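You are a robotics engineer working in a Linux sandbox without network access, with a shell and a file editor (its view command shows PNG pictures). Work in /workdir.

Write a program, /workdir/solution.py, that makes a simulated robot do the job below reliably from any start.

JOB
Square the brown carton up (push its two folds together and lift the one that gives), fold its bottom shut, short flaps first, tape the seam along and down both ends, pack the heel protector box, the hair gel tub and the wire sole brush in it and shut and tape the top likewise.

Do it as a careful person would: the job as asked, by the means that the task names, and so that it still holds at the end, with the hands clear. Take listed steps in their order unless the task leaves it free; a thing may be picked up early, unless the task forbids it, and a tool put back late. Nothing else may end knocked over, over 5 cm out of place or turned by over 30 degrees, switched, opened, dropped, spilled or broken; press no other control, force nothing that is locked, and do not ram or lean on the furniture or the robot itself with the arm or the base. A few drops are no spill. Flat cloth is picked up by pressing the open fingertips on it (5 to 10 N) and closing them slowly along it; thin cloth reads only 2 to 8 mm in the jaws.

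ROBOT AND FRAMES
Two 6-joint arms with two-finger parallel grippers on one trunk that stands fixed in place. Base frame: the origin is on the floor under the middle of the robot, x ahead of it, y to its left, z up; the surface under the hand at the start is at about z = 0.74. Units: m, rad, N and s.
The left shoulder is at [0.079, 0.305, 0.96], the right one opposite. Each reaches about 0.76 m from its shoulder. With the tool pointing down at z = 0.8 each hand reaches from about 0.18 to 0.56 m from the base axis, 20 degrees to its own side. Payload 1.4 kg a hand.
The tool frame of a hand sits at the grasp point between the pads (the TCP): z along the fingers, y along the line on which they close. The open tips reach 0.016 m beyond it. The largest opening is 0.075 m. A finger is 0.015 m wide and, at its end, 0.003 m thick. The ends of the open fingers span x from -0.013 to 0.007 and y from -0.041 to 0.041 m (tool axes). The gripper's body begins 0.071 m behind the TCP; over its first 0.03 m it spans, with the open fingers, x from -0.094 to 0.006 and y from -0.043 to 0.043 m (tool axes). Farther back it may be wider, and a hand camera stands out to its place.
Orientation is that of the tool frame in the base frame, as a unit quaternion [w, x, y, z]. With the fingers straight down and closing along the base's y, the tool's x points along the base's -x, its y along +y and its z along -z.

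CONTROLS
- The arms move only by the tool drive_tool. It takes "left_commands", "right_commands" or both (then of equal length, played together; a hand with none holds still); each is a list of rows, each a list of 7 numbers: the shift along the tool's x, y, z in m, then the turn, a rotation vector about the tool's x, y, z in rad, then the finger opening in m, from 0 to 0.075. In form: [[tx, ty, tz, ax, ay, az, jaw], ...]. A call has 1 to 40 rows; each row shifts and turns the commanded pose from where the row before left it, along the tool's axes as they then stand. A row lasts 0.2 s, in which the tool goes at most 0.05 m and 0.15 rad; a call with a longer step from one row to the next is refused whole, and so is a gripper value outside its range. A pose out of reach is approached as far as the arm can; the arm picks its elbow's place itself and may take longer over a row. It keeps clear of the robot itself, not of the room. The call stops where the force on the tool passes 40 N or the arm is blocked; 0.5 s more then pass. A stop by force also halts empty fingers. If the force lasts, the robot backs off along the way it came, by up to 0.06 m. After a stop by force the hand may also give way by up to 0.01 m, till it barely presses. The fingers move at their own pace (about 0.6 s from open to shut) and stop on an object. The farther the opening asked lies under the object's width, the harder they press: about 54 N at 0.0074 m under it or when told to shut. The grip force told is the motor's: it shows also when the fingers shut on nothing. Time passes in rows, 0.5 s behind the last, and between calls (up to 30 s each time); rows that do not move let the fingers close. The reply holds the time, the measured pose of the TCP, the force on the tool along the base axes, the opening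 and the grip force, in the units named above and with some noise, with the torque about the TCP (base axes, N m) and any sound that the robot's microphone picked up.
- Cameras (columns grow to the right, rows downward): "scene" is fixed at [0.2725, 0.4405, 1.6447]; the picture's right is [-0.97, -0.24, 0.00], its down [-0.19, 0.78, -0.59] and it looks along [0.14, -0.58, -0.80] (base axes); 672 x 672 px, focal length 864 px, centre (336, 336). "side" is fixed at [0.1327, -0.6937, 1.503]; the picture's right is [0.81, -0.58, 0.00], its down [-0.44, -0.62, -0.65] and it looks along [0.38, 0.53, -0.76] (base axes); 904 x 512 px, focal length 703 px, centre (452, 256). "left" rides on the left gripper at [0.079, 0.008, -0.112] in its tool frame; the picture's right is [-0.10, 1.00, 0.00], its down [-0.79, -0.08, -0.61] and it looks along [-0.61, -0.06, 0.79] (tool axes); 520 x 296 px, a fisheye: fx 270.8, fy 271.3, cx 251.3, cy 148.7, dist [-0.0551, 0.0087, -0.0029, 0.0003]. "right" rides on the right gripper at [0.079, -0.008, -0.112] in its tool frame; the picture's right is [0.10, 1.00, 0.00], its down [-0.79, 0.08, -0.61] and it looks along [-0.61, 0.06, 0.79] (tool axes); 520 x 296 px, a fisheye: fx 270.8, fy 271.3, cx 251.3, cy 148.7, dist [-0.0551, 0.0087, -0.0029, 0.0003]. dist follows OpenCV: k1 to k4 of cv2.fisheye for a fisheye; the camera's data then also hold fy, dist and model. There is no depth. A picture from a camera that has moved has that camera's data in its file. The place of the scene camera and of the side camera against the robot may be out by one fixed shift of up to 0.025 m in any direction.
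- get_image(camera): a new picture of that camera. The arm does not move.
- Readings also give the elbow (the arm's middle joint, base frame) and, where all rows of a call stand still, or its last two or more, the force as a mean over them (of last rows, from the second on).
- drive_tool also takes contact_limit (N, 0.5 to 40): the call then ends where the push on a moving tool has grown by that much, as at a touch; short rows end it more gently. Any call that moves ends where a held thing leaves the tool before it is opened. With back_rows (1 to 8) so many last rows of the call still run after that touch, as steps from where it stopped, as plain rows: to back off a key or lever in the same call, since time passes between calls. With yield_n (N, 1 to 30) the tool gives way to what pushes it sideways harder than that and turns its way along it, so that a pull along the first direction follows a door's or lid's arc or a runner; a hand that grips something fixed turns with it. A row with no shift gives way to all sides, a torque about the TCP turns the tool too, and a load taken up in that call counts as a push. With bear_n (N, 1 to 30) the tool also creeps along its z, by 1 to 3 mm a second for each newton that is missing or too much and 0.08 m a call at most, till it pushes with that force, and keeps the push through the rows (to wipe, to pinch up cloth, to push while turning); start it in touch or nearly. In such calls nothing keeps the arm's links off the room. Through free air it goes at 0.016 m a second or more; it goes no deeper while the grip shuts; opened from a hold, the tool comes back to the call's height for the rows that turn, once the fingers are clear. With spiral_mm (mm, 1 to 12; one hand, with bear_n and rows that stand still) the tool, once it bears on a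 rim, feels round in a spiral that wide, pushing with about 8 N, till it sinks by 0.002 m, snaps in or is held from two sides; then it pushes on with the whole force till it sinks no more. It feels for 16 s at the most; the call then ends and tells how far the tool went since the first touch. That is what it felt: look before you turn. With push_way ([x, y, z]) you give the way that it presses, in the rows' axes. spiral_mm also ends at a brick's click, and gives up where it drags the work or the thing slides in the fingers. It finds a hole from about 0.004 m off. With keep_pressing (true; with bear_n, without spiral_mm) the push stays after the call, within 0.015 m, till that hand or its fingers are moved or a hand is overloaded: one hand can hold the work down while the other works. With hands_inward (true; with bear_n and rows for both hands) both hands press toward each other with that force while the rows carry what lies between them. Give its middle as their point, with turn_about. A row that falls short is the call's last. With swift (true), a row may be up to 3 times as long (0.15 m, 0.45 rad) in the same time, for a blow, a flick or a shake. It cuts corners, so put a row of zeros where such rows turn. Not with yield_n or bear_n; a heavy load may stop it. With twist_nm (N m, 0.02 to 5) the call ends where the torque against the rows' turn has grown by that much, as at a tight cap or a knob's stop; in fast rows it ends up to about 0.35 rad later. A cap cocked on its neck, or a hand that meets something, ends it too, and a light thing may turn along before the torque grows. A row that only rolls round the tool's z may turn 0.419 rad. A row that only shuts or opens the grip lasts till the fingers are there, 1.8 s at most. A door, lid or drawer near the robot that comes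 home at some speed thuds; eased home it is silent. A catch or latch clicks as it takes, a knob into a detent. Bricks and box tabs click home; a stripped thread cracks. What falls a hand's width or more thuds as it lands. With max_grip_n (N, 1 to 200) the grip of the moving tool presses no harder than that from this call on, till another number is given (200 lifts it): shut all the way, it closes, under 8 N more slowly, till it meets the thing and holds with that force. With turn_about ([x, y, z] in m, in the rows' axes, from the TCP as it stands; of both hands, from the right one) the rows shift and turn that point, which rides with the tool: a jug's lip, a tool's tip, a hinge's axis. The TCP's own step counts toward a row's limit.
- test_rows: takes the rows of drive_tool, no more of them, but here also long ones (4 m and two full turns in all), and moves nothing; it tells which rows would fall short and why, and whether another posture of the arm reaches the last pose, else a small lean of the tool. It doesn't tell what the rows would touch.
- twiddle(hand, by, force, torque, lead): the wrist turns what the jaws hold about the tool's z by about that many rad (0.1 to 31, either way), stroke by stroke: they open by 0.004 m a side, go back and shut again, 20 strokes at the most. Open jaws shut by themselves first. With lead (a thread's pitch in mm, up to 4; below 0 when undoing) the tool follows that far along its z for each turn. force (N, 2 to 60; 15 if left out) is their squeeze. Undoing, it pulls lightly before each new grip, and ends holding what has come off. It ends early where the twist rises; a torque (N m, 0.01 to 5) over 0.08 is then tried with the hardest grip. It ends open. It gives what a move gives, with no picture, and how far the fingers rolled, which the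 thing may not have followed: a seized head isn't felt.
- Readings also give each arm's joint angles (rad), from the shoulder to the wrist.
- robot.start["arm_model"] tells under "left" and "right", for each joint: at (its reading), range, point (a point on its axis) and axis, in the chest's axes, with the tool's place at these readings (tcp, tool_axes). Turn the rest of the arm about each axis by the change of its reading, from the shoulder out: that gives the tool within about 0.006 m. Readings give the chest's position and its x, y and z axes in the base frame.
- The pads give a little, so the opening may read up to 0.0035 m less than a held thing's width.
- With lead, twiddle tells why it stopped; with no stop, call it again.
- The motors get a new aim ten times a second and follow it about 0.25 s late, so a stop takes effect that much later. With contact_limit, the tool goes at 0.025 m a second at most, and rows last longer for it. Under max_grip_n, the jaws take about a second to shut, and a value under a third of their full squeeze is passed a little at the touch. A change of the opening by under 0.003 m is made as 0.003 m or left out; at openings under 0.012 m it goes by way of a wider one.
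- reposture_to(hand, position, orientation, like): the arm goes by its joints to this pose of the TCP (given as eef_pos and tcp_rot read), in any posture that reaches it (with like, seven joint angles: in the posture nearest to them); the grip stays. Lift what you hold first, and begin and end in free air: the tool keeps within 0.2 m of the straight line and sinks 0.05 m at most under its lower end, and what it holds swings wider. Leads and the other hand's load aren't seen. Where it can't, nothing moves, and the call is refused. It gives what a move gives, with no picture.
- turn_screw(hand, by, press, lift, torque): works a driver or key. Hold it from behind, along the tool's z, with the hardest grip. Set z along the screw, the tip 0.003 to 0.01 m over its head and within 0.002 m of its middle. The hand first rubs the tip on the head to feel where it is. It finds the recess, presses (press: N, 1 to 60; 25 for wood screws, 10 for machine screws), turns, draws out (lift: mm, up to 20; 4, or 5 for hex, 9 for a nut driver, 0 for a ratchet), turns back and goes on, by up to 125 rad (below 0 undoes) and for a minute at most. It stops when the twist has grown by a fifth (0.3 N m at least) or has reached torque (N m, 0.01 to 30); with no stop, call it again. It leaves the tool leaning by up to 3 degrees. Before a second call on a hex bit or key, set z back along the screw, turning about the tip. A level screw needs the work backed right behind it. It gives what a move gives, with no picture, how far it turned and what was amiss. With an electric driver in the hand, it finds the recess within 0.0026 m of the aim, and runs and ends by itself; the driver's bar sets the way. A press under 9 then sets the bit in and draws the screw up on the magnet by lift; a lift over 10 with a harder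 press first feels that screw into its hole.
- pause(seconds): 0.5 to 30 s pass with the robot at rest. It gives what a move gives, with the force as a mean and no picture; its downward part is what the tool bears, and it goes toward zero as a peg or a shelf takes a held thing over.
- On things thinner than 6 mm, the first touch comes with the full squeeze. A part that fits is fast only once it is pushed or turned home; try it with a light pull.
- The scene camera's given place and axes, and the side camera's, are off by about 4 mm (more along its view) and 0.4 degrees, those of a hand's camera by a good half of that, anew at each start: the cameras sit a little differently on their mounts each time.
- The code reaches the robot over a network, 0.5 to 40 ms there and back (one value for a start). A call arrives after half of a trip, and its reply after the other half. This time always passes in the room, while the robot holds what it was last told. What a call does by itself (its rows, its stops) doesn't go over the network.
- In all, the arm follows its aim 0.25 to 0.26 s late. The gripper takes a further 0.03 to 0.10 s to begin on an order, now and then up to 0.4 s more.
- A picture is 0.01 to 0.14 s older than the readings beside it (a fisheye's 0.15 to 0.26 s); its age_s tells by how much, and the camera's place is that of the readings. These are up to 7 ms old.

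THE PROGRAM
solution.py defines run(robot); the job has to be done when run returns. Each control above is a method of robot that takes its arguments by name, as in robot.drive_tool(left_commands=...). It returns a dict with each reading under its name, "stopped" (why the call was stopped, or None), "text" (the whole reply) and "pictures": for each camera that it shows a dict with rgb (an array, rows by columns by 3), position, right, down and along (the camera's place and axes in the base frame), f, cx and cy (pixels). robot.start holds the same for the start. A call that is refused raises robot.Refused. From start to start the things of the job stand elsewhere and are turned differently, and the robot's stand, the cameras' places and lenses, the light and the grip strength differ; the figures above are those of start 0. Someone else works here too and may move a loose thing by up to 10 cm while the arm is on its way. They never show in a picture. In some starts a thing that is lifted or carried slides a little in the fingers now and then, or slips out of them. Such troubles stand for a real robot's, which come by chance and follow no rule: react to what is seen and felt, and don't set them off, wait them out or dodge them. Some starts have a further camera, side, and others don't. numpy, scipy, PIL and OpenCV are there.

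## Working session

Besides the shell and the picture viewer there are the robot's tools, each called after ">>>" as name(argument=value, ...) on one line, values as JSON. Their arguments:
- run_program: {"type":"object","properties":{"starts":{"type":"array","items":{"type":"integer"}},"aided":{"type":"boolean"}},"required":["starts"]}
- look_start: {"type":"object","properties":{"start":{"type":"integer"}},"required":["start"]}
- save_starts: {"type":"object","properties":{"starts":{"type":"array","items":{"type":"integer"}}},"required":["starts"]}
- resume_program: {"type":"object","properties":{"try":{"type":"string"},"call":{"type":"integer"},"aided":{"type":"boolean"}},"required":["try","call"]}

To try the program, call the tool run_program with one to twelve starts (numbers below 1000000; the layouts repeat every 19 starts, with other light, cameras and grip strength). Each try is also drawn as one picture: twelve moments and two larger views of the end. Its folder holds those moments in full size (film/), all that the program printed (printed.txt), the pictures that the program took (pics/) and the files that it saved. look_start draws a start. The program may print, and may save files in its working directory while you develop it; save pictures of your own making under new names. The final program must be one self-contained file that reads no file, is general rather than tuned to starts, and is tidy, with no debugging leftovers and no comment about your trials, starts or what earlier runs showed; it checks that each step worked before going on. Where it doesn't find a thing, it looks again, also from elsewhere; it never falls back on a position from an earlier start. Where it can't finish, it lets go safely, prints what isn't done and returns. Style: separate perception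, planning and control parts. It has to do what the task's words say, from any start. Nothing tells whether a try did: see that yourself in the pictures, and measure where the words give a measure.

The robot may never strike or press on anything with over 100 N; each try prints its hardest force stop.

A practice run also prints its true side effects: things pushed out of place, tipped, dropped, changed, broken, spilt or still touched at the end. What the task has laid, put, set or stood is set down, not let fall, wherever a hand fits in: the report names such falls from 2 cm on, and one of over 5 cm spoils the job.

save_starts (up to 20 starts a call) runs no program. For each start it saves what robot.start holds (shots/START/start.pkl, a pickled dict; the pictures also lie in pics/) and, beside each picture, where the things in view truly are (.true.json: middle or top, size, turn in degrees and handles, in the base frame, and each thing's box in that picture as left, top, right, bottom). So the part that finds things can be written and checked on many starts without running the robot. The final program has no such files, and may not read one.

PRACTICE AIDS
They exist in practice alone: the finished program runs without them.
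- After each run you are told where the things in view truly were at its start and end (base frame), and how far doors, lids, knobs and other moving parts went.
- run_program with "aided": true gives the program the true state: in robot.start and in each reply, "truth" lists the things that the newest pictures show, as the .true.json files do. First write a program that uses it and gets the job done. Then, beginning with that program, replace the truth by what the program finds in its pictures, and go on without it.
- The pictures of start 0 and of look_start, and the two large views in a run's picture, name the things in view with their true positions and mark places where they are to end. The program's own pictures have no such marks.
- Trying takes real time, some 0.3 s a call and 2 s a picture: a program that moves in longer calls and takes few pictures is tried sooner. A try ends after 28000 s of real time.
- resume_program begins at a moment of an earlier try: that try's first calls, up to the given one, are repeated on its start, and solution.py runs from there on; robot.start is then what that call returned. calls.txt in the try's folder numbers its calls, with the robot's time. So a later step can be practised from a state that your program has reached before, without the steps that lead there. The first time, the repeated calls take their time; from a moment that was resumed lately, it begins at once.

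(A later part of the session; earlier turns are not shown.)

```bash
cd /workdir; cat src/c_control.py
```

```text
# =============================================================================
# Control
# =============================================================================

ROW_TIME, MAX_ROWS = 0.2, 40
SIDES = ("left", "right")
STIFFNESS = vec(80, 80, 80, 10, 10, 10)  # N m per rad, from the shoulder to the wrist
LEVERS = vec(0.5, 0.5, 0.35, 0.25, 0.19, 0.06)  # about how far the fingertips are from each joint's axis
FINGERTIP = vec(0, 0, 0.016)
NO_FORCE = np.zeros(3)
# An arm that ends a call much farther from its command counts as blocked: in a firm push, and in a light one.
MAX_STRAIN, LIGHT_STRAIN = 0.114, 0.085


class Trouble(Exception):
    """A step that did not work."""


class Arm:
    """One arm: its model, its last reading, the pose aimed at and the pose that it was told for that."""

    def __init__(self, side, reading, model):
        self.side = side
        self.kin = Kinematics(model[side], np.array(reading["chest position"]))
        self.body = Body(self.kin)
        self.read(reading)
        self.aim, self.told, self.adrift = self.pose.copy(), self.pose.copy(), False
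        self.push = NO_FORCE  # the force that the working point of the tool is to exert
        self.carry()
        self.trim = np.zeros(6)  # what is added to the joints against friction and unforeseen loads
        self.jaw = OPEN if self.width > OPEN - 0.003 else self.width

    def read(self, reading):
        w, x, y, z = reading[self.side + "_tcp_rot"]
        self.pose = pose(reading[self.side + "_eef_pos"], Rotation.from_quat([x, y, z, w]).as_matrix())
        self.force = np.array(reading.get(self.side + "_mean force", reading[self.side + "_ft_force"]))
        self.moment = np.array(reading[self.side + "_moment"])
        self.width = reading[self.side + "_grip_width"]
        self.q = np.array(reading[self.side + "_joint angles"])[[0, 1, 3, 4, 5, 6]]

    def carry(self, cargo=np.zeros((0, 4)), weight=0.0, weight_at=np.zeros(3)):
        """Note what the hand holds: its balls, its weight and where that acts."""
        self.cargo, self.weight, self.weight_at, self.point = cargo, weight, weight_at, FINGERTIP

    def halt(self):
        """After a stop the robot holds the arm about where it is; just where is not known."""
        self.aim, self.told, self.push = self.pose.copy(), self.pose.copy(), NO_FORCE
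        self.trim, self.adrift = np.zeros(6), True

    @property
    def lag(self):
        """From where the working point is to where it is aimed, leaving out the way in which it pushes."""
        lag = apply(self.aim, self.point) - apply(self.pose, self.point)
        return lag - self.push * (self.push @ lag) / max(self.push @ self.push, 1e-9)

    def give(self, T, push):
        """The posture at a pose, and how far its soft joints give way under the load and the push."""
        q = self.kin.joints(T)
        torque = sum((force[..., None, :] @ self.kin.jacobian(q, apply(T, point))[..., :3, :])[..., 0, :]
                     for point, force in ((self.point, push), (self.weight_at, Z * self.weight)))
        return q, torque / STIFFNESS

    def loaded(self, T, push, strain=MAX_STRAIN):
        """The pose to tell so that the soft arm stands at T while it bears its load and pushes."""
        q, give = self.give(T, push)
        behind = (T if gap(T, self.pose)[0] < 0.04 else self.aim)[:3, 3] - self.pose[:3, 3]
        for share in np.arange(1.0, 0.0, -0.04):
            told = self.kin.forward(q + share * (give + self.trim)) @ inverse(self.kin.forward(q)) @ T
            if np.linalg.norm(told[:3, 3] - T[:3, 3] + behind) < strain:
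                break
        return told

    def retrim(self, most, gain=0.8):
        """Make up for what the arm trails behind its aim, with about so many newtons at most."""
        limit = most * LEVERS / STIFFNESS
        wanted = shifted(self.aim, apply(self.pose, self.point) + self.lag - apply(self.aim, self.point))
        self.trim = np.clip(self.trim + gain * (self.kin.joints(wanted) - self.kin.joints(self.pose)), -limit, limit)

    def margin(self, T, push=NO_FORCE):
        """How far (rad) the arm stays from its limits at a pose, and at the pose that it is told for that."""
        q, give = self.give(T, push)
        return np.minimum(self.kin.margin(T), self.kin.slack(q + give))

    def held(self, jaw=None):
        """The balls that ride on the tool: its cargo, then the hand."""
        return np.vstack([self.cargo, self.body.hand(max(self.jaw, self.width) if jaw is None else jaw)])

    def balls(self, T=None, jaw=None):
        """The room that the arm takes from the other one."""
        return guarded(self.body.balls(self.kin.joints(self.aim if T is None else T), self.held(jaw)))


class Rig:
    """The robot, driven by tool poses in the base frame. A stage is a pose, or a pose and a push."""

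    def __init__(self, robot, model=None):
        self.robot = robot
        self.left, self.right = self.arms = [Arm(s, robot.start, model or robot.start["arm_model"]) for s in SIDES]
        self.reply = robot.start

    def note(self, reply):
        self.reply = reply
        for arm in self.arms:
            arm.read(reply)
        return reply

    def follow(self, paths, jaws=None, speed=0.15, spin=0.6, strain=MAX_STRAIN, **options):
        """Lead the arms through their lists of stages, in step. Returns why it stopped early, or None."""
        jaws = jaws or {}
        arms = [a for a in self.arms if a in paths or a in jaws]
        steps = {a: [(a.aim, a.push, a.told)] for a in arms}
        stages = max([len(p) for p in paths.values()] + [1])
        for i in range(stages):
            goals, most = {}, strain if i == stages - 1 else MAX_STRAIN
            for a in arms:
                stage = paths[a][min(i, len(paths[a]) - 1)] if a in paths else (a.aim, a.push)
                aim, push = stage if isinstance(stage, tuple) else (stage, NO_FORCE)
                goals[a] = (aim, push, a.loaded(aim, push, most) if a in paths else a.told)
            gaps = [gap(steps[a][-1][2], goals[a][2]) for a in arms]
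            count = max(1, *(math.ceil(max(d / speed, r / spin) / ROW_TIME - 1e-6) for d, r in gaps))
            for a in arms:
                start, goal = steps[a][-1], goals[a]
                steps[a] += [(blend(start[0], goal[0], s), (1 - s) * start[1] + s * goal[1], blend(start[2], goal[2], s))
                             for s in np.arange(1, count + 1) / count]
        for a in arms:
            a.jaw = float(np.clip(jaws.get(a, a.jaw), SHUT, OPEN))
        for first in range(0, len(steps[arms[0]]) - 1, MAX_ROWS):
            parts = {a: steps[a][first:first + MAX_ROWS + 1] for a in arms}
            rows = {a.side + "_commands": [self._row(A[2], B[2], a.jaw) for A, B in zip(p, p[1:])]
                    for a, p in parts.items()}
            reply = self.note(self.robot.drive_tool(**rows, **options))
            stopped = reply["stopped"] or ("out of reach" if "out of reach" in reply["text"] else None)
            if stopped:
                for a in self.arms if reply["stopped"] else arms:
                    a.halt()
                return stopped
            for a in arms:
                a.aim, a.push, a.told = parts[a][-1]
        return None

    @staticmethod
    def _row(A, B, jaw):
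        step = inverse(A) @ B
        return [float(v) for v in (*step[:3, 3], *rotvec(step[:3, :3]), jaw)]

    def move(self, arm, *path, jaw=None, **options):
        return self.follow({arm: list(path)}, {} if jaw is None else {arm: jaw}, **options)

    def other(self, arm):
        return self.right if arm is self.left else self.left

    def travel(self, arm, goal, blocks, jaw=None, speed=0.24):
        """Take an arm through free air to a pose, round the blocks and the other arm."""
        arm.trim = np.zeros(6)
        if arm.adrift:
            self.reposture(arm, arm.pose)
        held = arm.held(None if jaw is None else max(jaw, arm.width))
        route = find_route(arm.body, held, Obstacles(blocks, self.other(arm).balls()),
                           arm.kin.joints(arm.aim), arm.kin.joints(goal))
        if route is None:
            raise Trouble("the %s arm has no free way" % arm.side)
        path = []
        for a, b in zip(route, route[1:]):
            count = max(1, math.ceil(np.abs(b - a).max() / 0.02))
            path += [arm.kin.forward(a + (b - a) * k / count) for k in range(1, count + 1)]
        rows = [arm.aim]
        for T, ahead in zip(path, path[1:]):
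            far, turn = gap(rows[-1], ahead)
            if max(far / speed, turn / 0.7) > 0.9 * ROW_TIME:
                rows.append(T)
        stopped = self.move(arm, *rows[1:], goal, jaw=jaw, speed=speed, spin=0.7)
        if stopped:
            raise Trouble("the %s arm was stopped on its way: %s" % (arm.side, stopped))

    def reposture(self, arm, goal):
        """Go to a pose by the joints; this also ties the robot's commanded pose to the one on record."""
        told = arm.loaded(goal, NO_FORCE)
        x, y, z, w = Rotation.from_matrix(told[:3, :3]).as_quat()
        self.note(self.robot.reposture_to(hand=arm.side, position=told[:3, 3].tolist(), orientation=[w, x, y, z],
                                          like=np.insert(arm.q, 2, 0.0).tolist()))
        arm.aim, arm.push, arm.told, arm.adrift = goal, NO_FORCE, told, False

    def creep(self, paths, most=10.0, jaws=None, near=0.005, tries=3, speed=0.06, **options):
        """Lead the arms through their stages, catching up at each, so that they keep to the way against resistance."""
        for i in range(max(len(p) for p in paths.values())):
            lags = dict.fromkeys(paths, np.inf)
            for _ in range(tries):
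                stopped = self.follow({a: [p[min(i, len(p) - 1)]] for a, p in paths.items()},
                                      {a: j[i] for a, j in (jaws or {}).items()}, speed=speed, **options)
                if stopped:
                    return stopped
                for a in paths:
                    stuck = np.linalg.norm(a.lag) > max(0.7 * lags[a], 0.01)
                    a.retrim(most, 2.0 if stuck else 0.8)
                    lags[a] = np.linalg.norm(a.lag)
                if max(lags.values()) < near:
                    break
        return None

    def settle(self, arm, rounds=2):
        """Take out what the soft arm trails behind its aim in free air."""
        for _ in range(rounds):
            if max(np.multiply(gap(arm.pose, arm.aim), (1, 0.1))) < 0.002:
                break
            arm.retrim(8.0)
            self.move(arm, arm.aim)

    def grip(self, arm, jaw, **options):
        return self.follow({}, {arm: jaw}, **options)

    def rest(self, seconds=0.5):
        self.note(self.robot.pause(seconds=seconds))
```

```bash
cd /workdir; cat src/d_steps.py
```

```text
# =============================================================================
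# The job, step by step
# =============================================================================

# Each hand waits clear of the other one's work, with its camera toward the carton.
PARKS = {"left": pose((0.33, 0.3, 1.04), hand(-0.9, 0.6)), "right": pose((0.28, -0.55, 0.99), hand(0.35, 0.75))}
# Where both arms can do the work: x, y and yaw.
TIPPING_PLACE = (0.46, -0.22, -70 * DEG)
SHUTTING_PLACES = (0.44, -0.21, -56 * DEG), (0.46, -0.22, -56 * DEG)  # for the bottom and for the top
GUN_PLACES = [(0.39, -0.655, 24 * DEG), (0.39, -0.62, 30 * DEG)]


def part(paths, first, last=None):
    return {arm: path[first:last] for arm, path in paths.items()}


class Job:
    def __init__(self, rig, eye):
        self.rig, self.eye = rig, eye
        self.left, self.right = rig.arms

    @property
    def carton(self):
        return self.eye.carton

    def solids(self):
        return [TABLE_TOP, *TRUNK, *self.eye.blocks(), *(self.carton.panels().values() if self.carton else ())]

    @staticmethod
    def waiting(arm):
        return arm.balls(PARKS[arm.side], OPEN)

    def take(self, arm, path, jaw, name, balls, weight, heavy_at):
        """Grip a thing along the first half of a transfer and lift it."""
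        rig = self.rig
        self.park(rig.other(arm))
        self.approach({arm: path}, jaw)
        rig.move(arm, path[1], speed=0.08)
        rig.settle(arm)
        rig.grip(arm, SHUT)
        hold = inverse(arm.pose) @ self.eye.lift(name)
        arm.carry(placed(hold, balls), weight, apply(hold, heavy_at))
        rig.move(arm, path[2], speed=0.08)
        DBG('took', name, arm.width, I(hold[:3, 3], 1000))
        return hold

    def put(self, arm, path, jaw, name, goal):
        """Set the held thing down along the second half of a transfer and leave it."""
        rig = self.rig
        rig.travel(arm, path[3][0], self.solids(), speed=0.18)
        rig.settle(arm)
        rig.move(arm, path[4], speed=0.06)
        arm.carry()
        rig.move(arm, (path[4][0], -Z * 2), speed=0.06)
        rig.move(arm, path[4], jaw=jaw)
        rig.grip(arm, jaw)
        rig.move(arm, path[5], speed=0.1)
        self.eye.set_down(name, goal)

    def park(self, *arms):
        for arm in arms or self.rig.arms:
            if gap(arm.aim, PARKS[arm.side])[0] > 0.001:
                self.rig.travel(arm, PARKS[arm.side], self.solids(), OPEN)

    def view(self, arm, target):
        path = plan_lookout(arm, target, self.solids(), self.rig.other(arm).balls())
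        self.rig.travel(arm, path[0][0] if path else PARKS[arm.side], self.solids(), OPEN)

    def inspect(self, expected, arm):
        """Look at the carton with that hand's camera from close by, once the other hand is out of the way."""
        self.eye.carton = expected
        self.park(self.rig.other(arm))
        self.view(arm, expected.frame[:3, 3])
        self.eye.look(expected)

    def approach(self, paths, *jaws):
        """Bring the hands to the first stages of their paths."""
        for (arm, path), jaw in reversed(list(zip(paths.items(), jaws))):
            if path is None:
                raise Trouble("the %s hand cannot get there" % arm.side)
            self.rig.travel(arm, path[0][0], self.solids(), jaw)
        for arm in paths:
            self.rig.settle(arm)
        REC('approach', paths)

    # ----- the carton as a whole

    def slide(self, place):
        """Drag the flat carton nearer to where it can be squared."""
        rig, blocks = self.rig, self.eye.blocks()
        plans = ((goal, plan_slide(*rig.arms, self.carton, goal, blocks))
                 for goal in slides_toward(self.carton, place))
        goal, paths = next((plan for plan in plans if plan[1]), (None, None))
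        if paths is None:
            raise Trouble("the hands cannot drag the carton on")
        self.approach(paths, SHUT, SHUT)
        rig.follow(part(paths, 1, 3), speed=0.06)
        rig.follow(part(paths, 3, 6), speed=0.08)
        rig.creep(part(paths, 6, 7), most=8)
        for arm in rig.arms:
            arm.trim = np.zeros(6)
        rig.follow(part(paths, 7), speed=0.08)
        self.inspect(goal, self.right)
        DBG('slid', I(self.carton.foot[:2], 1000), round(self.carton.foot[2] / DEG), 'for', I(goal.foot[:2], 1000), round(goal.foot[2] / DEG), *[I(p[0][0][2, :2], 100) for p in paths.values()])

    def squeeze(self, gauge):
        """Push the two folds together, lift the one that gives, and bend the sleeve over till it stays square."""
        left, right, rig, sheet = self.left, self.right, self.rig, self.carton
        u = sheet.frame[:3, 0]
        paths = plan_squeeze(left, right, sheet, self.eye.blocks(), gauge)
        if paths is None:
            raise Trouble("the hands cannot reach the folds")
        self.approach(paths, SHUT, gauge)
        for i in range(1, 11):
            rig.follow(part(paths, i, i + 1), speed=0.06)
        wider = math.dist(apply(left.pose, TIP), apply(right.pose, TIP)) - math.dist(apply(left.aim, TIP), apply(right.aim, TIP))
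        DBG('wider', round(wider, 3))
        if wider > 0.012:
            rig.follow({arm: [arm.pose, path[0]] for arm, path in paths.items()}, speed=0.06)
            self.inspect(sheet, right)
            return
        for i in range(11, 15):
            rig.follow(part(paths, i, i + 1), speed=0.06)
        rig.move(right, paths[right][15])
        rig.move(left, left.aim, shifted(paths[left][0][0], Z * 0.03 - u * 0.06), speed=0.1)
        for stage in paths[right][16:]:
            rig.move(right, stage, speed=0.06)
        rig.move(right, shifted(right.aim, Z * 0.04 + u * 0.02))
        self.inspect(Carton.lying(*sheet.foot, 4 * DEG), right)
        SHOW('squared')

    def square(self):
        arms, blocks = self.rig.arms, self.eye.blocks()
        place = squaring_place(*arms, self.carton, blocks)
        for gauge in (0.005, 0.008, 0.003):
            for _ in range(4):
                if amiss(self.carton.frame, place.frame) > 0.04 or not plan_squeeze(*arms, self.carton, blocks, gauge):
                    self.slide(place)
            MARK()
            self.squeeze(gauge)
            if self.carton.skew < 30 * DEG:
                return
        raise Trouble("the carton does not open")

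    def carry(self, goals):
        """Take the carton by a flap to the first of these places that a hand can reach."""
        rig, blocks = self.rig, self.eye.blocks()
        plans = ((arm, goal, plan_carry(arm, self.carton, goal.frame, blocks, self.waiting(rig.other(arm))))
                 for goal in goals for arm in rig.arms[::-1])
        arm, goal, path = next((plan for plan in plans if plan[2]), (None, None, None))
        if path is None:
            raise Trouble("no hand can carry the carton on")
        DBG('carry', arm.side, cs(goal), arm.note)
        self.park(rig.other(arm))
        self.approach({arm: path}, PINCH_JAW)
        rig.move(arm, path[1], speed=0.06)
        rig.grip(arm, SHUT)
        rig.move(arm, path[2], speed=0.08, spin=0.4)
        rig.move(arm, *path[3:-2], speed=0.1, spin=0.5)
        rig.settle(arm)
        rig.move(arm, path[-2], speed=0.05)
        rig.grip(arm, PINCH_JAW)
        rig.move(arm, path[-1], speed=0.08)
        self.inspect(goal, arm)
        SHOW('free')

    def nudge(self, place):
        """Push the standing carton nearer to a place."""
        rig, blocks = self.rig, self.eye.blocks()
        plans = ((arm, push, plan_nudge(arm, self.carton, *push, blocks, self.waiting(rig.other(arm))))
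                 for push in pushes_toward(self.carton, *place) for arm in rig.arms)
        arm, push, path = next((plan for plan in plans if plan[2]), (None, None, None))
        if path is None:
            raise Trouble("no hand can push the carton on")
        DBG('nudge', arm.side, push, cs(pushed(self.carton, *push)))
        self.park(rig.other(arm))
        self.approach({arm: path}, SHUT)
        rig.move(arm, *path[1:], speed=0.05)
        self.inspect(pushed(self.carton, *push), arm)
        SHOW('nudged')

    def tip_over(self):
        """Lay the standing carton on its far side, or else push it to where that can be done."""
        rig, blocks = self.rig, self.eye.blocks()
        goals = [self.carton.moved(Carton.lying(x, y, yaw * DEG).flipped().frame)
                 for yaw in (-100, -90) for x in (0.42, 0.45) for y in (-0.22, -0.26)]
        plans = ((goal, plan_clasp(*rig.arms, self.carton, goal.frame, blocks)) for goal in goals)
        goal, paths = next((plan for plan in plans if plan[1]), (None, None))
        if paths is None:
            return self.nudge(TIPPING_PLACE)
        DBG('clasp', cs(goal), self.left.note, self.right.note)
        self.approach(paths, OPEN, OPEN)
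        rig.follow(part(paths, 1, 3), speed=0.08)
        for i in range(3, 13):
            rig.follow(part(paths, i, i + 1), speed=0.06, spin=0.4)
        rig.follow(part(paths, 13), speed=0.06)
        self.inspect(goal, self.right)
        SHOW('free')

    def turn_over(self):
        for _ in range(4):
            self.tip_over()
            MARK()
            if self.carton.frame[2, 2] < 0.5:
                break
        self.eye.carton = self.carton.flipped()
        self.carry([self.carton.standing(*SHUTTING_PLACES[1])])

    # ----- the flaps

    def work_in(self, arm, path, steady):
        """Fold a short flap along a path while the other hand keeps to its stage.

        Where the flap's corner jams on a long flap the hand eases off, and the sleeve then slips square.
        """
        rig = self.rig
        for before, stage in zip(path, path[1:]):
            way = unit(stage[0][:3, 3] - before[0][:3, 3])
            for _ in range(5):
                stopped = rig.creep({arm: [stage], rig.other(arm): [steady]}, most=13, tries=3, near=0.009)
                if not stopped and arm.lag @ way < 0.013:
                    break
                SHOW('jam')
                arm.trim = np.zeros(6)
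                rig.move(arm, shifted(arm.aim, -arm.lag - unit(arm.lag + 1e-6 * Z) * 0.006), speed=0.08)
            else:
                raise Trouble("a short flap jams")

    def pinch_crease(self, arm, path):
        rig = self.rig
        rig.creep({arm: path[8:10]}, most=12, near=0.008)
        rig.grip(arm, 0.023)
        SHOW('pinched %.4f' % arm.width)
        rig.grip(arm, 0.052)
        arm.trim = np.zeros(6)
        rig.move(arm, path[10], speed=0.15)

    def crease_left_flap(self):
        """Bend the left flap so far over that it stays down, while the right hand keeps the sleeve square."""
        left, right, rig, blocks = self.left, self.right, self.rig, self.eye.blocks()
        brace = plan_brace(right, self.carton, blocks)
        self.park(left)
        self.approach({right: brace}, 0.03)
        rig.move(right, brace[1], speed=0.06)
        rig.settle(right)
        rig.grip(right, SHUT)
        rig.move(right, *brace[2:6], speed=0.06, spin=0.4)
        self.eye.look(self.carton.folded({RIGHT: BRACING}))
        SHOW('braced')
        crease = plan_crease(left, self.carton, LEFT, blocks, *balls_along(right, brace[5:7], 0.004))
        self.approach({left: crease}, CREASE_JAW)
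        rig.move(left, crease[1], speed=0.1)
        self.work_in(left, crease[1:8], brace[5])
        right.trim = np.zeros(6)
        rig.move(right, brace[6], speed=0.08, spin=0.5)
        self.pinch_crease(left, crease)
        rig.move(right, brace[7], speed=0.08, spin=0.5)
        rig.grip(right, 0.03)
        rig.move(right, brace[8], speed=0.08)
        self.inspect(self.carton.folded({LEFT: 85 * DEG, RIGHT: 15 * DEG}), left)
        SHOW('creased'); MARK()
        if self.carton.flaps[1][LEFT] < 0.9: raise Trouble('crease')

    def take_long_flap(self, side):
        left, rig = self.left, self.rig
        roll = plan_roll(left, self.carton, side, self.eye.blocks())
        self.approach({left: roll}, 0.036)
        rig.move(left, roll[1], speed=0.08)
        rig.grip(left, SHUT)
        if left.width < 0.0015:
            raise Trouble("the fingers missed a long flap")
        rig.move(left, roll[2])
        self.eye.look()
        return roll

    def roll_long_flap(self, side, roll):
        left, rig = self.left, self.rig
        left.trim = np.zeros(6)
        rig.move(left, *roll[3:8], roll[7], roll[7], *roll[8:10], speed=0.1, spin=0.5)
        rig.grip(left, 0.016)
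        rig.move(left, roll[10], speed=0.08)
        self.eye.carton = self.carton.folded({side: 38 * DEG})

    def fold_flaps(self):
        left, right, rig, blocks = self.left, self.right, self.rig, self.eye.blocks()
        roll = self.take_long_flap(NEAR)
        tuck = plan_tuck(right, self.carton, blocks, left.balls(), np.vstack(balls_along(left, roll[3:], 0.016)))
        self.approach({right: tuck}, SHUT)
        rig.move(right, tuck[1], speed=0.1)
        self.work_in(right, tuck[1:9], roll[2])
        self.roll_long_flap(NEAR, roll)
        right.trim = np.zeros(6)
        rig.move(right, tuck[-1], speed=0.12)
        self.inspect(self.carton.folded(SHORTS_IN), left)
        SHOW('trapped'); MARK()
        self.roll_long_flap(FAR, self.take_long_flap(FAR))
        self.inspect(self.carton, left)
        SHOW('rolled')

    def clamp(self):
        path = plan_clamp(self.left, self.carton, self.eye.blocks())
        self.approach({self.left: path}, OPEN)
        for stage, (_, jaw) in zip(path[1:], CLAMPING[1:]):
            self.rig.creep({self.left: [stage]}, most=22, jaws={self.left: [jaw]}, near=0.004, tries=2, strain=LIGHT_STRAIN)
        firmly = (path[-1][0], -Z * 4)
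        self.rig.move(self.left, firmly, firmly, firmly, path[-1], strain=LIGHT_STRAIN)
        SHOW('clamp')
        if min(self.eye.look().flaps[1]) < 1.3: raise Trouble('clamp')

    # ----- the goods

    def plan_fetch(self, good):
        space = around(self.eye.blocks(but=(good.name, "board")), self.carton, balls=self.waiting(self.left), floors=[self.eye.board])
        return plan_fetch(self.right, good, self.eye.frame(good.name), space)

    def relay(self, good):
        """Put a good down where the right hand can take it."""
        eye = self.eye
        self.park(self.right)
        plan = plan_relay(self.left, self.right, good, eye.frame(good.name), eye.board, eye.blocks(but=(good.name, "board")), self.carton)
        if not plan:
            raise Trouble("no hand can take the " + good.name)
        goal, path = plan
        self.take(self.left, path, good.jaw, good.name, good.balls, 0.5, np.zeros(3))
        self.put(self.left, path, good.jaw, good.name, goal)
        self.park(self.left)

    def pack(self, good):
        right, rig = self.right, self.rig
        if self.plan_fetch(good) is None:
            self.relay(good)
        self.take(right, self.plan_fetch(good), good.jaw, good.name, good.balls, 0.5, np.zeros(3))
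        stow = plan_stow(right, self.carton, good)
        self.approach({right: stow}, None)
        rig.creep({right: stow[1:4]}, most=6, tries=2, near=0.003)
        for stage in stow[4:]:
            rig.move(right, stage, speed=0.05)
            if right.lag[2] < -0.007 or "leant" in rig.reply["text"]:
                rig.move(right, shifted(right.aim, -Z * min(0, right.lag[2] + 0.002)))
                break
        GOOD(good)
        right.carry()
        rig.grip(right, right.width + 0.014)
        rig.move(right, *stow[3::-1], speed=0.08)
        right.trim = np.zeros(6)
        self.inspect(self.carton, right); GOOD(good)

    # ----- the tape

    def plan_gun(self, grips, start, goal):
        space = around(self.eye.blocks(but=("gun",)), self.carton, balls=self.waiting(self.left))
        return plan_transfer(self.right, grips, start, goal, space, OPEN)

    def move_gun(self, goal):
        path = self.plan_gun(Gun.CARRYING, self.eye.gun, goal)
        DBG('gun', self.right.note)
        self.take(self.right, path, OPEN, "gun", Gun.BALLS, Gun.WEIGHT, Gun.HEAVY_AT)
        self.put(self.right, path, OPEN, "gun", goal)

    def draw_gun(self, hold, moments):
        """Lead the roller through some moments. Returns the hold, corrected by where the last of them was felt."""
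        right = self.right
        for stage in plan_taping(self.carton, hold, moments):
            self.rig.creep({right: [stage]}, most=10, tries=2, speed=0.05)
        if not right.push.any():
            return hold
        way = unit(right.push)
        short = way * (way @ (apply(right.aim, right.point) - apply(right.pose, right.point)))
        return inverse(right.pose) @ shifted(right.pose @ hold, short)

    def tape(self):
        left, right, rig, rack = self.left, self.right, self.rig, self.eye.gun
        fetch = self.plan_gun(Gun.TAPING, rack, rack)
        hold = self.take(right, fetch, OPEN, "gun", Gun.BALLS, Gun.WEIGHT, Gun.HEAVY_AT)
        self.clamp()
        self.eye.look(self.carton.folded(dict.fromkeys(range(4), 90 * DEG)))
        right.point = apply(hold, Gun.ROLLER)
        self.approach({right: plan_taping(self.carton, hold, UP_AND_ON)}, None)
        MEM['tape'] = hold, rack, fetch
        MARK()
        self.lay_tape(hold)
        self.put(right, fetch, OPEN, "gun", rack)

    def lay_tape(self, hold):
        left, right, rig, u = self.left, self.right, self.rig, self.carton.frame[:3, 0]
        hold = inverse(right.pose) @ self.eye.see_held("gun", right.pose @ hold)
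        right.point = apply(hold, Gun.ROLLER)
        self.draw_gun(hold, UP_AND_ON[1:])
        left.trim = np.zeros(6)
        rig.move(left, shifted(left.pose, Z * 0.03 - u * 0.03), shifted(left.pose, Z * 0.06 - u * 0.1), speed=0.1)
        self.park(left)
        hold = self.draw_gun(hold, ALONG)
        right.point = apply(hold, Gun.ROLLER)
        self.draw_gun(hold, OVER)
        MEM['hold'] = hold
        self.tape_down(hold)

    def tape_down(self, hold):
        left, right, rig = self.left, self.right, self.rig
        balls = np.vstack(balls_along(right, plan_taping(self.carton, hold, OVER[-1:] + DOWN + CUTTING[:-1]), Gun.HANDLE))
        steady = plan_steady(left, self.carton, self.eye.blocks(), balls)
        self.approach({left: steady}, SHUT)
        rig.creep({left: steady[1:]}, tries=2)
        hold = self.draw_gun(hold, DOWN)
        right.point = apply(hold, Gun.ROLLER)
        for stage in plan_taping(self.carton, hold, CUTTING):
            rig.creep({right: [stage]}, tries=1, speed=0.05)
            if "snap" in rig.reply["text"]:
                break
        else:
            raise Trouble("the tape is not cut")
        right.trim = left.trim = np.zeros(6)
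        rig.move(right, shifted(right.aim, -self.carton.frame[:3, 0] * 0.03), speed=0.06)
        rig.move(left, steady[0], speed=0.1)
        self.park(left)

    # ----- the whole

    def do(self):
        for arm, places in ((self.left, (0.14, -0.2)), (self.right, (-0.2, -0.55))):
            self.park(self.rig.other(arm))
            for y in places:
                self.view(arm, vec(0.44, y, TABLE))
                self.eye.look()
        self.move_gun(Gun.lying(*GUN_PLACES[0]))
        self.inspect(self.carton, self.right)
        MARK()
        self.square()
        MARK()
        self.carry([self.carton.standing(*SHUTTING_PLACES[0])])
        MARK()
        self.shut()
        self.turn_over()
        MARK()
        for good in GOODS:
            self.pack(good)
        MARK()
        self.shut()

    def shut(self):
        self.crease_left_flap()
        self.fold_flaps()
        MARK()
        self.tape()
        self.inspect(self.carton, self.right)
        MARK()
```

```bash
cd /workdir; cat src/dbg.py; cat exp/all.py tools/mk.sh tools/state.py tools/lib.py tools/dry.py
```

```text
# ---- development helpers
import pickle, sys, os, json
np.set_printoptions(precision=4, suppress=True, linewidth=200)
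MEM={}
import io
class _P(pickle.Pickler):
    def persistent_id(s,o): return o.__name__ if isinstance(o,type) and globals().get(o.__name__) is o and o.__module__==__name__ else None
    def reducer_override(s,o):
        if type(o).__module__==__name__ and not isinstance(o,type) and hasattr(o,'__dict__') and not callable(o): return (object.__new__,(type(o),),o.__dict__)
        return NotImplemented
class _U(pickle.Unpickler):
    def persistent_load(s,n): return globals()[n]
def pdump(o,f):
    with open(f,'wb') as h: _P(h).dump(o)
def pload(f):
    with open(f,'rb') as h: return _U(h).load()
def _key(r):
    return '/workdir/states/'+'_'.join(str(v) for v in [r['time_s'],*r['left_eef_pos'],*r['right_eef_pos']])+'.pkl'
def mark(rig,tag=''):
    """remember the bookkeeping so that a try can be resumed here"""
    rig.rest(); MEM['n']=rig.robot.n
    pdump(dict(arms=[{k:v for k,v in a.__dict__.items() if k not in ('kin','body','pose','force','moment','width','q')} for a in rig.arms],mem=MEM),_key(rig.reply))
    print(f"<{tag}t{rig.reply['time_s']} c{rig.robot.n}>",end=' ')
class Counter:
    def __init__(s,r): s._r=r; s.n=0; s.start=r.start; s.Refused=r.Refused
    def __getattr__(s,k):
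        f=getattr(s._r,k)
        def g(**kw):
            s.n+=1
            return f(**kw)
        return g
def get_rig(robot):
    robot=Counter(robot)
    rig=Rig(robot, robot.start.get('arm_model') or pickle.load(open('/workdir/shots/0/start.pkl','rb'))['arm_model'])
    r=robot.start; now=np.array([r['time_s'],*r['left_eef_pos'],*r['right_eef_pos']])
    cand=sorted((np.linalg.norm((np.array(f[:-4].split('_'),float)-now)*([0.002]+[1]*6)),-os.path.getmtime('/workdir/states/'+f),f) for f in os.listdir('/workdir/states'))
    if r['time_s']>0: print('resume at',now,'nearest',cand[0][0])
    if r['time_s']>0 and cand[0][0]<0.03:
        d=pload('/workdir/states/'+cand[0][2])
        if 'arms' in d:
            for a,v in zip(rig.arms,d['arms']): a.__dict__.update(v)
        else:
            for a,t,j in zip(rig.arms,d['told'],d['jaw']): a.told=t; a.aim=t; a.jaw=j
        MEM.update(d['mem']); robot.n=MEM.get('n',0)
    return rig
def tip_pose(p,R):
    return pose(np.array(p)-0.016*R[:,2],R)
def flat_frame(th):
    c=th['brown carton']
    return pose([c['centre'][0],c['centre'][1],0.74],rot(Z*c['yaw']*DEG))
def things(reply):
    t=reply.get('truth')
    if t is None: return {}
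    if isinstance(t,dict): t=t.get('things',t)
    return {x['name']:x for x in t}
def tr(rig, names=None):
    th=things(rig.reply)
    out=[]
    c=th.get('brown carton')
    w=th.get('brown carton left wall') or th.get('brown carton right wall')
    if w and w['now']>60: out.append(box_str(th))
    elif c: out.append(f"C{c['centre']} y{c['yaw']:.0f} t{c['tilt']}".replace(', ',' '))
    g=lambda n: f"{th['brown carton '+n]['now']:.0f}" if 'brown carton '+n in th else '?'
    if th:
        out.append('W '+g('left wall')+' '+g('right wall'))
        for e in ('bottom','top'): out.append(e[0]+' '+' '.join(g(f'{s} {e} flap') for s in ('left','right','front','back')))
    for n in names or []:
        if n in th: out.append(f"{n.split()[-1]} {th[n]['centre']} y{th[n]['yaw']} t{th[n].get('tilt')}".replace(', ',' '))
    return '|'.join(out)
def I(v,k=1): return '('+' '.join(f'{x*k:.0f}' for x in v)+')'
def st(rig, tag, arms=None, names=None):
    s=f"[{tag}] "
    for a in (rig.arms if arms is None else arms):
        d=a.pose[:3,3]-a.aim[:3,3]
        s+=f"{a.side[0].upper()}{I(a.pose[:3,3],1000)} lag{I(d,1000)} F{I(a.force)} "
    extra=''
    print(s+tr(rig,names), ('STOP '+str(rig.reply['stopped'])[:80]) if rig.reply.get('stopped') else '', extra or '')
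_n=[0]
def snap(rig, tag, *cams):
    for c in cams:
        r=rig.robot.get_image(camera=c)
        if 'truth' in r: rig.reply=dict(rig.reply, truth=r['truth'])
        p=r['pictures'][c]
        _n[0]+=1
        cv2.imwrite(f"s{_n[0]:03d}_{tag}_{c}.png", p['rgb'][:,:,::-1])
        pickle.dump(dict(pic=p, truth=things(r), q={a.side:a.q for a in rig.arms}, pose={a.side:a.pose for a in rig.arms}), open(f"s{_n[0]:03d}_{tag}_{c}.pkl",'wb'))

LOG=[]
_follow=Rig.follow
def _logged(self,*a,**k):
    for arm,p in a[0].items():
        m=min(arm.kin.margin(arm.loaded(*(s if isinstance(s,tuple) else (s,NO_FORCE)))) for s in p)
        if m<0.01: print('!!MARGIN',arm.side,round(m,3))
    r=_follow(self,*a,**k)
    extra=[l for l in self.reply['text'].split('\n') if not l.startswith(('time_s','left_','right_','chest','left joints allow','right joints allow')) and 'stops so far' not in l]
    extra=[l for l in extra if l.strip()!='heard: rip']
    if extra: print('  <'+' | '.join(extra).replace('heard: ','').replace('; the commanded pose is now the measured one','').replace('stopped in ','')[:150]+'>',end='')
    LOG.append(dict(t=self.reply['time_s'],stop=r,truth=things(self.reply),**{x.side:dict(told=x.told.copy(),aim=x.aim.copy(),text=self.reply['text'],pose=x.pose.copy(),q=x.q.copy(),F=x.force.copy(),M=x.moment.copy(),w=x.width) for x in self.arms}))
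    with open('log.pkl','ab') as f: pickle.dump(LOG[-1],f)
    return r
Rig.follow=_logged
def load_log(d):
    out=[]
    with open(d+'/log.pkl','rb') as f:
        while True:
            try: out.append(pickle.load(f))
            except EOFError: return out

def true_carton(th,nan=False):
    NAMES={0:'right',1:'front',2:'left',3:'back'}
    g=lambda n: th.get('brown carton'+n)
    w=g(' left wall') or g(' right wall')
    ang=w['now'] if w else 180-g(' back wall')['now'] if g(' back wall') else 90
    c=Carton(np.eye(4),(ang-90)*DEG); A=[];B=[]
    for s,n in NAMES.items():
        t=g('' if n=='front' else f' {n} wall')
        if t: A.append(apply(c.wall(s),[0,0.0018,0])); B.append(t['centre'])
        for e,en in ((-1,'bottom'),(1,'top')):
            t=g(f' {n} {en} flap')
            if t: A.append(c.flap(s,e)[:3,3]); B.append(t['pivot']); c.flaps[e][s]=t['now']*DEG
            elif nan: c.flaps[e][s]=np.nan
    A=np.array(A);B=np.array(B)
    if len(A)<3: return None
    R=Rotation.align_vectors(B-B.mean(0),A-A.mean(0))[0].as_matrix()
    c.frame=pose(B.mean(0)-R@A.mean(0),R)
    return c
def box_str(th):
    c=true_carton(th)
    return '?' if c is None else f"box{I(c.frame[:3,3],1000)} yaw{yaw_of(c.frame)/DEG:.0f} up{I(c.frame[:3,2],100)}"
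def true_blocks(th, carton=True, skip=()):
    out=[]
    for n,t in th.items():
        if 'size' in t and 'centre' in t and not n.startswith('brown') and n not in skip:
            out.append(Block(pose(t['centre'],rot(Z*t['yaw']*DEG)),t['size']))
    if carton and true_carton(th): out+=list(true_carton(th).panels().values())
    return out
def see(rig,cams=('scene','side')):
    """merge what the fixed cameras truly show into MEM['th']"""
    th={k:v for k,v in MEM.get('th',{}).items() if not k.startswith('brown')}
    for c in cams:
        try: th.update(things(rig.robot.get_image(camera=c)))
        except rig.robot.Refused: pass
    MEM['th']=th; rig.reply=dict(rig.reply,truth=list(th.values()))
    return th
def why(arm,stages,jaw,k=3):
    """which stage, ball and block bind the best reachable candidates"""
    m=np.min([arm.margin(s.poses,s.push) for s in stages],0); ok=np.flatnonzero(m>0.05)
    if not len(ok): print('no reach; best',m.max(),[round(float(arm.margin(s.poses,s.push).max()),2) for s in stages]); return
    B=[arm.body.balls(arm.kin.joints(s.poses[ok]),arm.held(jaw)) for s in stages]
    room=np.array([s.space.room(b) for s,b in zip(stages,B)])
    for j in np.argsort(-room.min(0))[:k]:
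        i=room[:,j].argmin(); d=stages[i].space.distances(B[i][j][2:]); w=np.unravel_index(d.argmin(),d.shape)
        print(' z',I(stages[i].poses[ok[j]][:3,2],100),'x',I(stages[i].poses[ok[j]][:3,0],100),'rooms',I(room[:,j],1000),'ball,block',int(w[0]),int(w[1]),I([d.min()],1000))

def named_like(c,R):
    z180=lambda c: Carton(c.frame@pose(R=rot(Z*math.pi)),c.skew,{e:np.roll(c.flaps[e],2) for e in (-1,1)})
    return max((c,c.flipped(),z180(c),z180(c.flipped())),key=lambda k:np.trace(k.frame[:3,:3].T@R))
def true_sheet(th):
    F=flat_frame(th); return Carton.lying(F[0,3],F[1,3],yaw_of(F),88*DEG)
def cs(c): return f"c{I(c.frame[:3,3],1000)} yaw{yaw_of(c.frame)/DEG:.0f} z{I(c.frame[:3,2],100)} sk{c.skew/DEG:.0f} +{I(c.flaps[1]/DEG)} -{I(c.flaps[-1]/DEG)}"

class TrueEye:
    """stands in for perception while the steps are developed"""
    def __init__(s,rig):
        s.rig=rig; s.carton=None; s.th={}
        if 'eye' in MEM: s.__dict__.update(MEM['eye'])
        else: s.th.update(things(rig.robot.start))
    def save(s): MEM['eye']={k:v for k,v in s.__dict__.items() if k!='rig'}
    def look(s,expected=None,cams=('scene','side','left','right')):
        th=record('look',cams,expected or s.carton)
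        old=expected or s.carton; CTX.pop('R',None); s.th={k:v for k,v in s.th.items() if not k.startswith('brown')}; s.th.update(th)
        c=true_carton(th,True)
        if c is not None:
            if old is None: old=true_sheet(th)
            s.carton=named_like(c,old.frame[:3,:3])
            for e in (-1,1): s.carton.flaps[e]=np.where(np.isnan(s.carton.flaps[e]),old.flaps[e],s.carton.flaps[e])
        s.save(); return s.carton
    NAMES={'gun':'red tape gun','board':'goods board',**{g.name:g.name for g in GOODS}}
    held=()
    def frame(s,name): t=s.th[s.NAMES[name]]; return pose(t['centre']-Z*t['size'][2]/2*(name not in ('gun','board')),rot(Z*t['yaw']*DEG))
    @property
    def board(s): return Block(s.frame('board'),(0.17,0.22,0.008))
    @property
    def gun(s): return s.frame('gun')
    def blocks(s,but=()):
        out=true_blocks(s.th,False,[s.NAMES.get(n) for n in (*but,'gun',*s.held)])
        return out+(Gun.blocks(s.gun) if 'gun' not in (*but,*s.held) and 'red tape gun' in s.th else [])
    def lift(s,name): s.look(); s.held=(*s.held,name); s.save(); return s.frame(name)
    def set_down(s,name,goal):
        s.held=tuple(n for n in s.held if n!=name); s.look(); print('set',name,I(s.frame(name)[:3,3]-goal[:3,3],1000),round(wrap(yaw_of(s.frame(name))-yaw_of(goal))/DEG),'tilt',s.th[s.NAMES[name]].get('tilt'))
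    def see_held(s,name,T):
        s.look(); t=s.th[s.NAMES[name]]; c=np.array(t['centre']); d=unit(c-t['handles'][0]); e=unit(-T[:3,:3]@vec(-0.095,-0.0177,0))
        print('held off',I((c-T[:3,3])@s.carton.frame[:3,:3],1000),I(np.cross(e,d)@s.carton.frame[:3,:3]/DEG)); return pose(c,rot(np.cross(e,d))@T[:3,:3])

CTX={}
def DBG(*a): print(*a)
def MARK(): CTX['eye'].save(); mark(CTX['rig'])
def SHOW(tag):
    rig=CTX['rig']; th=things(rig.reply)
    c=true_carton(th); old=CTX['eye'].carton
    if c is not None and old is not None: c=named_like(c,CTX.get('R',old.frame[:3,:3])); CTX['R']=c.frame[:3,:3]
    print(f'[{tag}]',cs(c).replace('z(0 0 100)','').replace('-0 ','0 ').replace('-0)','0)').replace('z(0 0 100)','').split(' -(')[0] if c else '?')
def get_job(robot):
    rig=get_rig(robot); eye=TrueEye(rig); CTX.update(rig=rig,eye=eye); return Job(rig,eye)
def ROLLER():
    R=CTX['rig'].right; c=CTX['eye'].carton
    print(I((apply(R.pose,R.point)-apply(R.aim,R.point))@c.frame[:3,:3],1000)+I(R.force@c.frame[:3,:3]),end=' ')
def GOOD(g):
    th={}
    for c in ('scene','right'): th.update(things(CTX['rig'].robot.get_image(camera=c)))
    t=th.get(g.name); c=CTX['eye'].carton
    print('   good',(I(apply(inverse(c.frame),t['centre'])+Z*(0.0446-g.size[2]/2),1000),round(wrap(t['yaw']*DEG-yaw_of(c.frame))/DEG),t.get('tilt')) if t else '?')

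def record(tag,cams,expected):
    """take pictures and keep them with the truth, for work on the perception"""
    rig=CTX['rig']; th={}; pics={}; seen={}
    for c in cams:
        try: r=rig.robot.get_image(camera=c)
        except rig.robot.Refused: continue
        th.update(things(r)); seen[c]=things(r); pics[c]=dict(r['pictures'][c],rgb=cv2.imencode('.png',r['pictures'][c]['rgb'])[1])
    rig.reply=dict(rig.reply,truth=list(th.values()))
    with open('looks.pkl','ab') as f: _P(f).dump(dict(tag=tag,step=[x.function for x in __import__('inspect').stack(0)[2:5]],t=rig.reply['time_s'],pics=pics,truth=th,seen=seen,expected=expected,held=CTX['eye'].held,
        arms={a.side:dict(pose=a.pose,q=a.q,width=a.width,cargo=a.cargo,force=a.force,told=a.told) for a in rig.arms}))
    return th
def REC(tag,arms): record(tag,('scene','side',*[a.side for a in arms]),CTX['eye'].carton)
def run(robot):
    j=get_job(robot)
    try: j.do()
    except Trouble as e: print('TROUBLE',e)
#!/bin/bash
# usage: mk.sh exp/foo.py  -> builds an experiment as solution.py
cd /workdir
cat $(ls src/[a-d]_*.py src/[a-d][0-9]_*.py 2>/dev/null | sort) src/dbg.py "$@" > solution.py
python3 -m py_compile solution.py
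exec(open('/workdir/tools/layouts.py').read().split("if __name__")[0])
import time
class Rb: start=start(0)
def state(t):
    """job as at the mark whose time is t (newest such)"""
    f=max((f for f in glob.glob('/workdir/states/*.pkl') if abs(float(os.path.basename(f).split('_')[0])-t)<0.051),key=os.path.getmtime)
    d=pload(f); rig=Rig(Rb); MEM.clear(); MEM.update(d['mem'])
    for a,v in zip(rig.arms,d['arms']): a.__dict__.update(v); a.pose=a.aim.copy(); a.width=a.jaw
    eye=TrueEye(rig); CTX.update(rig=rig,eye=eye); return Job(rig,eye)
_choose=choose
VERB=[0]
def choose(arm,stages,jaw,cost=0.0,least=0.0):
    p=_choose(arm,stages,jaw,cost,least)
    if p is None and VERB[0]: print(arm.side); why(arm,stages,jaw,1)
    return p
import glob as _g
for _f in sorted(_g.glob('/workdir/src/[a-d]*_*.py'))+['/workdir/src/dbg.py']:
    exec(compile(open(_f).read(),_f,'exec'))
def start(i): return pickle.load(open(f'/workdir/shots/{i}/start.pkl','rb'))
_s=start(0)
KIN={s:Kinematics(_s['arm_model'][s],np.array(_s['chest position'])) for s in SIDES}
BODY={s:Body(KIN[s]) for s in SIDES}
"""dry run of the steps with ideal outcomes: python3 tools/dry.py 0 4 ..."""
exec(open('/workdir/tools/state.py').read())
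import sys,traceback
GUNS={1:(0.40,-0.48,-8),2:(0.55,-0.449,14),4:(0.459,-0.564,-11),7:(0.41,-0.55,0),8:(0.5,-0.5,-20),9:(0.48,-0.53,8),10:(0.55,-0.65,3),11:(0.55,-0.6,-10),12:(0.57,-0.595,7),13:(0.55,-0.54,0),14:(0.4,-0.45,-12),15:(0.53,-0.5,10)}
class Mock:
    Refused=KeyError; n=0; t=0.0
    def __init__(s,i): s.start=start(i)
    def reply(s): s.n+=1; return dict(s.start,stopped=None,text='heard: snap',time_s=s.t)
    def drive_tool(s,**k):
        for h in ('left_commands','right_commands'):
            if h in k:
                r=np.array(k[h]); assert 1<=len(r)<=40 and np.linalg.norm(r[:,:3],axis=1).max()<=0.05 and np.linalg.norm(r[:,3:6],axis=1).max()<=0.15,(h,np.linalg.norm(r[:,:3],axis=1).max(),np.linalg.norm(r[:,3:6],axis=1).max())
        s.t+=0.5+0.2*len(r); return s.reply()
    def pause(s,**k): return s.reply()
    def reposture_to(s,**k): return s.reply()
def ideal(self,*a,**k):
    for arm,p in a[0].items():
        m=min(arm.kin.margin(arm.loaded(*(x if isinstance(x,tuple) else (x,NO_FORCE)))) for x in p)
        if m<0.01: print('!!MARGIN',arm.side,round(m,3),traceback.extract_stack()[-3].name)
    r=_follow(self,*a,**k)
    for x in self.arms: x.pose=x.aim.copy(); x.q=x.kin.joints(x.aim); x.width=max(x.jaw,0.0036 if not len(x.cargo) else 0.03)
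    return r
Rig.follow=ideal
Rig.note=lambda self,r: setattr(self,'reply',r) or r
class Ideal(TrueEye):
    def __init__(s,rig,i):
        s.rig=rig; s.th=truth(i)
        if 'red tape gun' not in s.th: x,y,a=GUNS[i]; s.th['red tape gun']=dict(centre=vec(x,y,0.769),yaw=a,size=[.3,.13,.058])
        s.carton=true_sheet(s.th) if 'brown carton' in s.th else Carton.lying(0.37,-0.06,-108*DEG,88*DEG)
    def save(s): pass
    def look(s,expected=None,cams=None): s.carton=expected or s.carton; return s.carton
    def set_down(s,name,goal):
        s.held=tuple(n for n in s.held if n!=name); t=s.th[s.NAMES[name]]; s.th[s.NAMES[name]]=dict(t,centre=goal[:3,3]+Z*t['size'][2]/2*(name!='gun'),yaw=yaw_of(goal)/DEG); print('[put',name[:4],end='] ')
    def see_held(s,name,T): return T
def SHOW(*a): pass
REC=MARK=GOOD=ROLLER=DBG=SHOW
if __name__=='__main__':
  for i in map(int,sys.argv[1:]):
    r=Mock(i); rig=Rig(r); eye=Ideal(rig,i); CTX.update(rig=rig,eye=eye); j=Job(rig,eye); t0=time.time(); print(i,end=' ')
    cl=j.clamp
    def clamp():
        eye.carton=eye.carton.folded(dict.fromkeys(range(4),90*DEG)); cl()
    j.clamp=clamp
    try: j.do(); print('done',r.n,'calls',round(r.t),'s; cpu',round(time.time()-t0))
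    except Trouble as e: print('TROUBLE',e,[f.name for f in traceback.extract_tb(e.__traceback__)][2:])
    except KeyError as e: print('missing',e)
```

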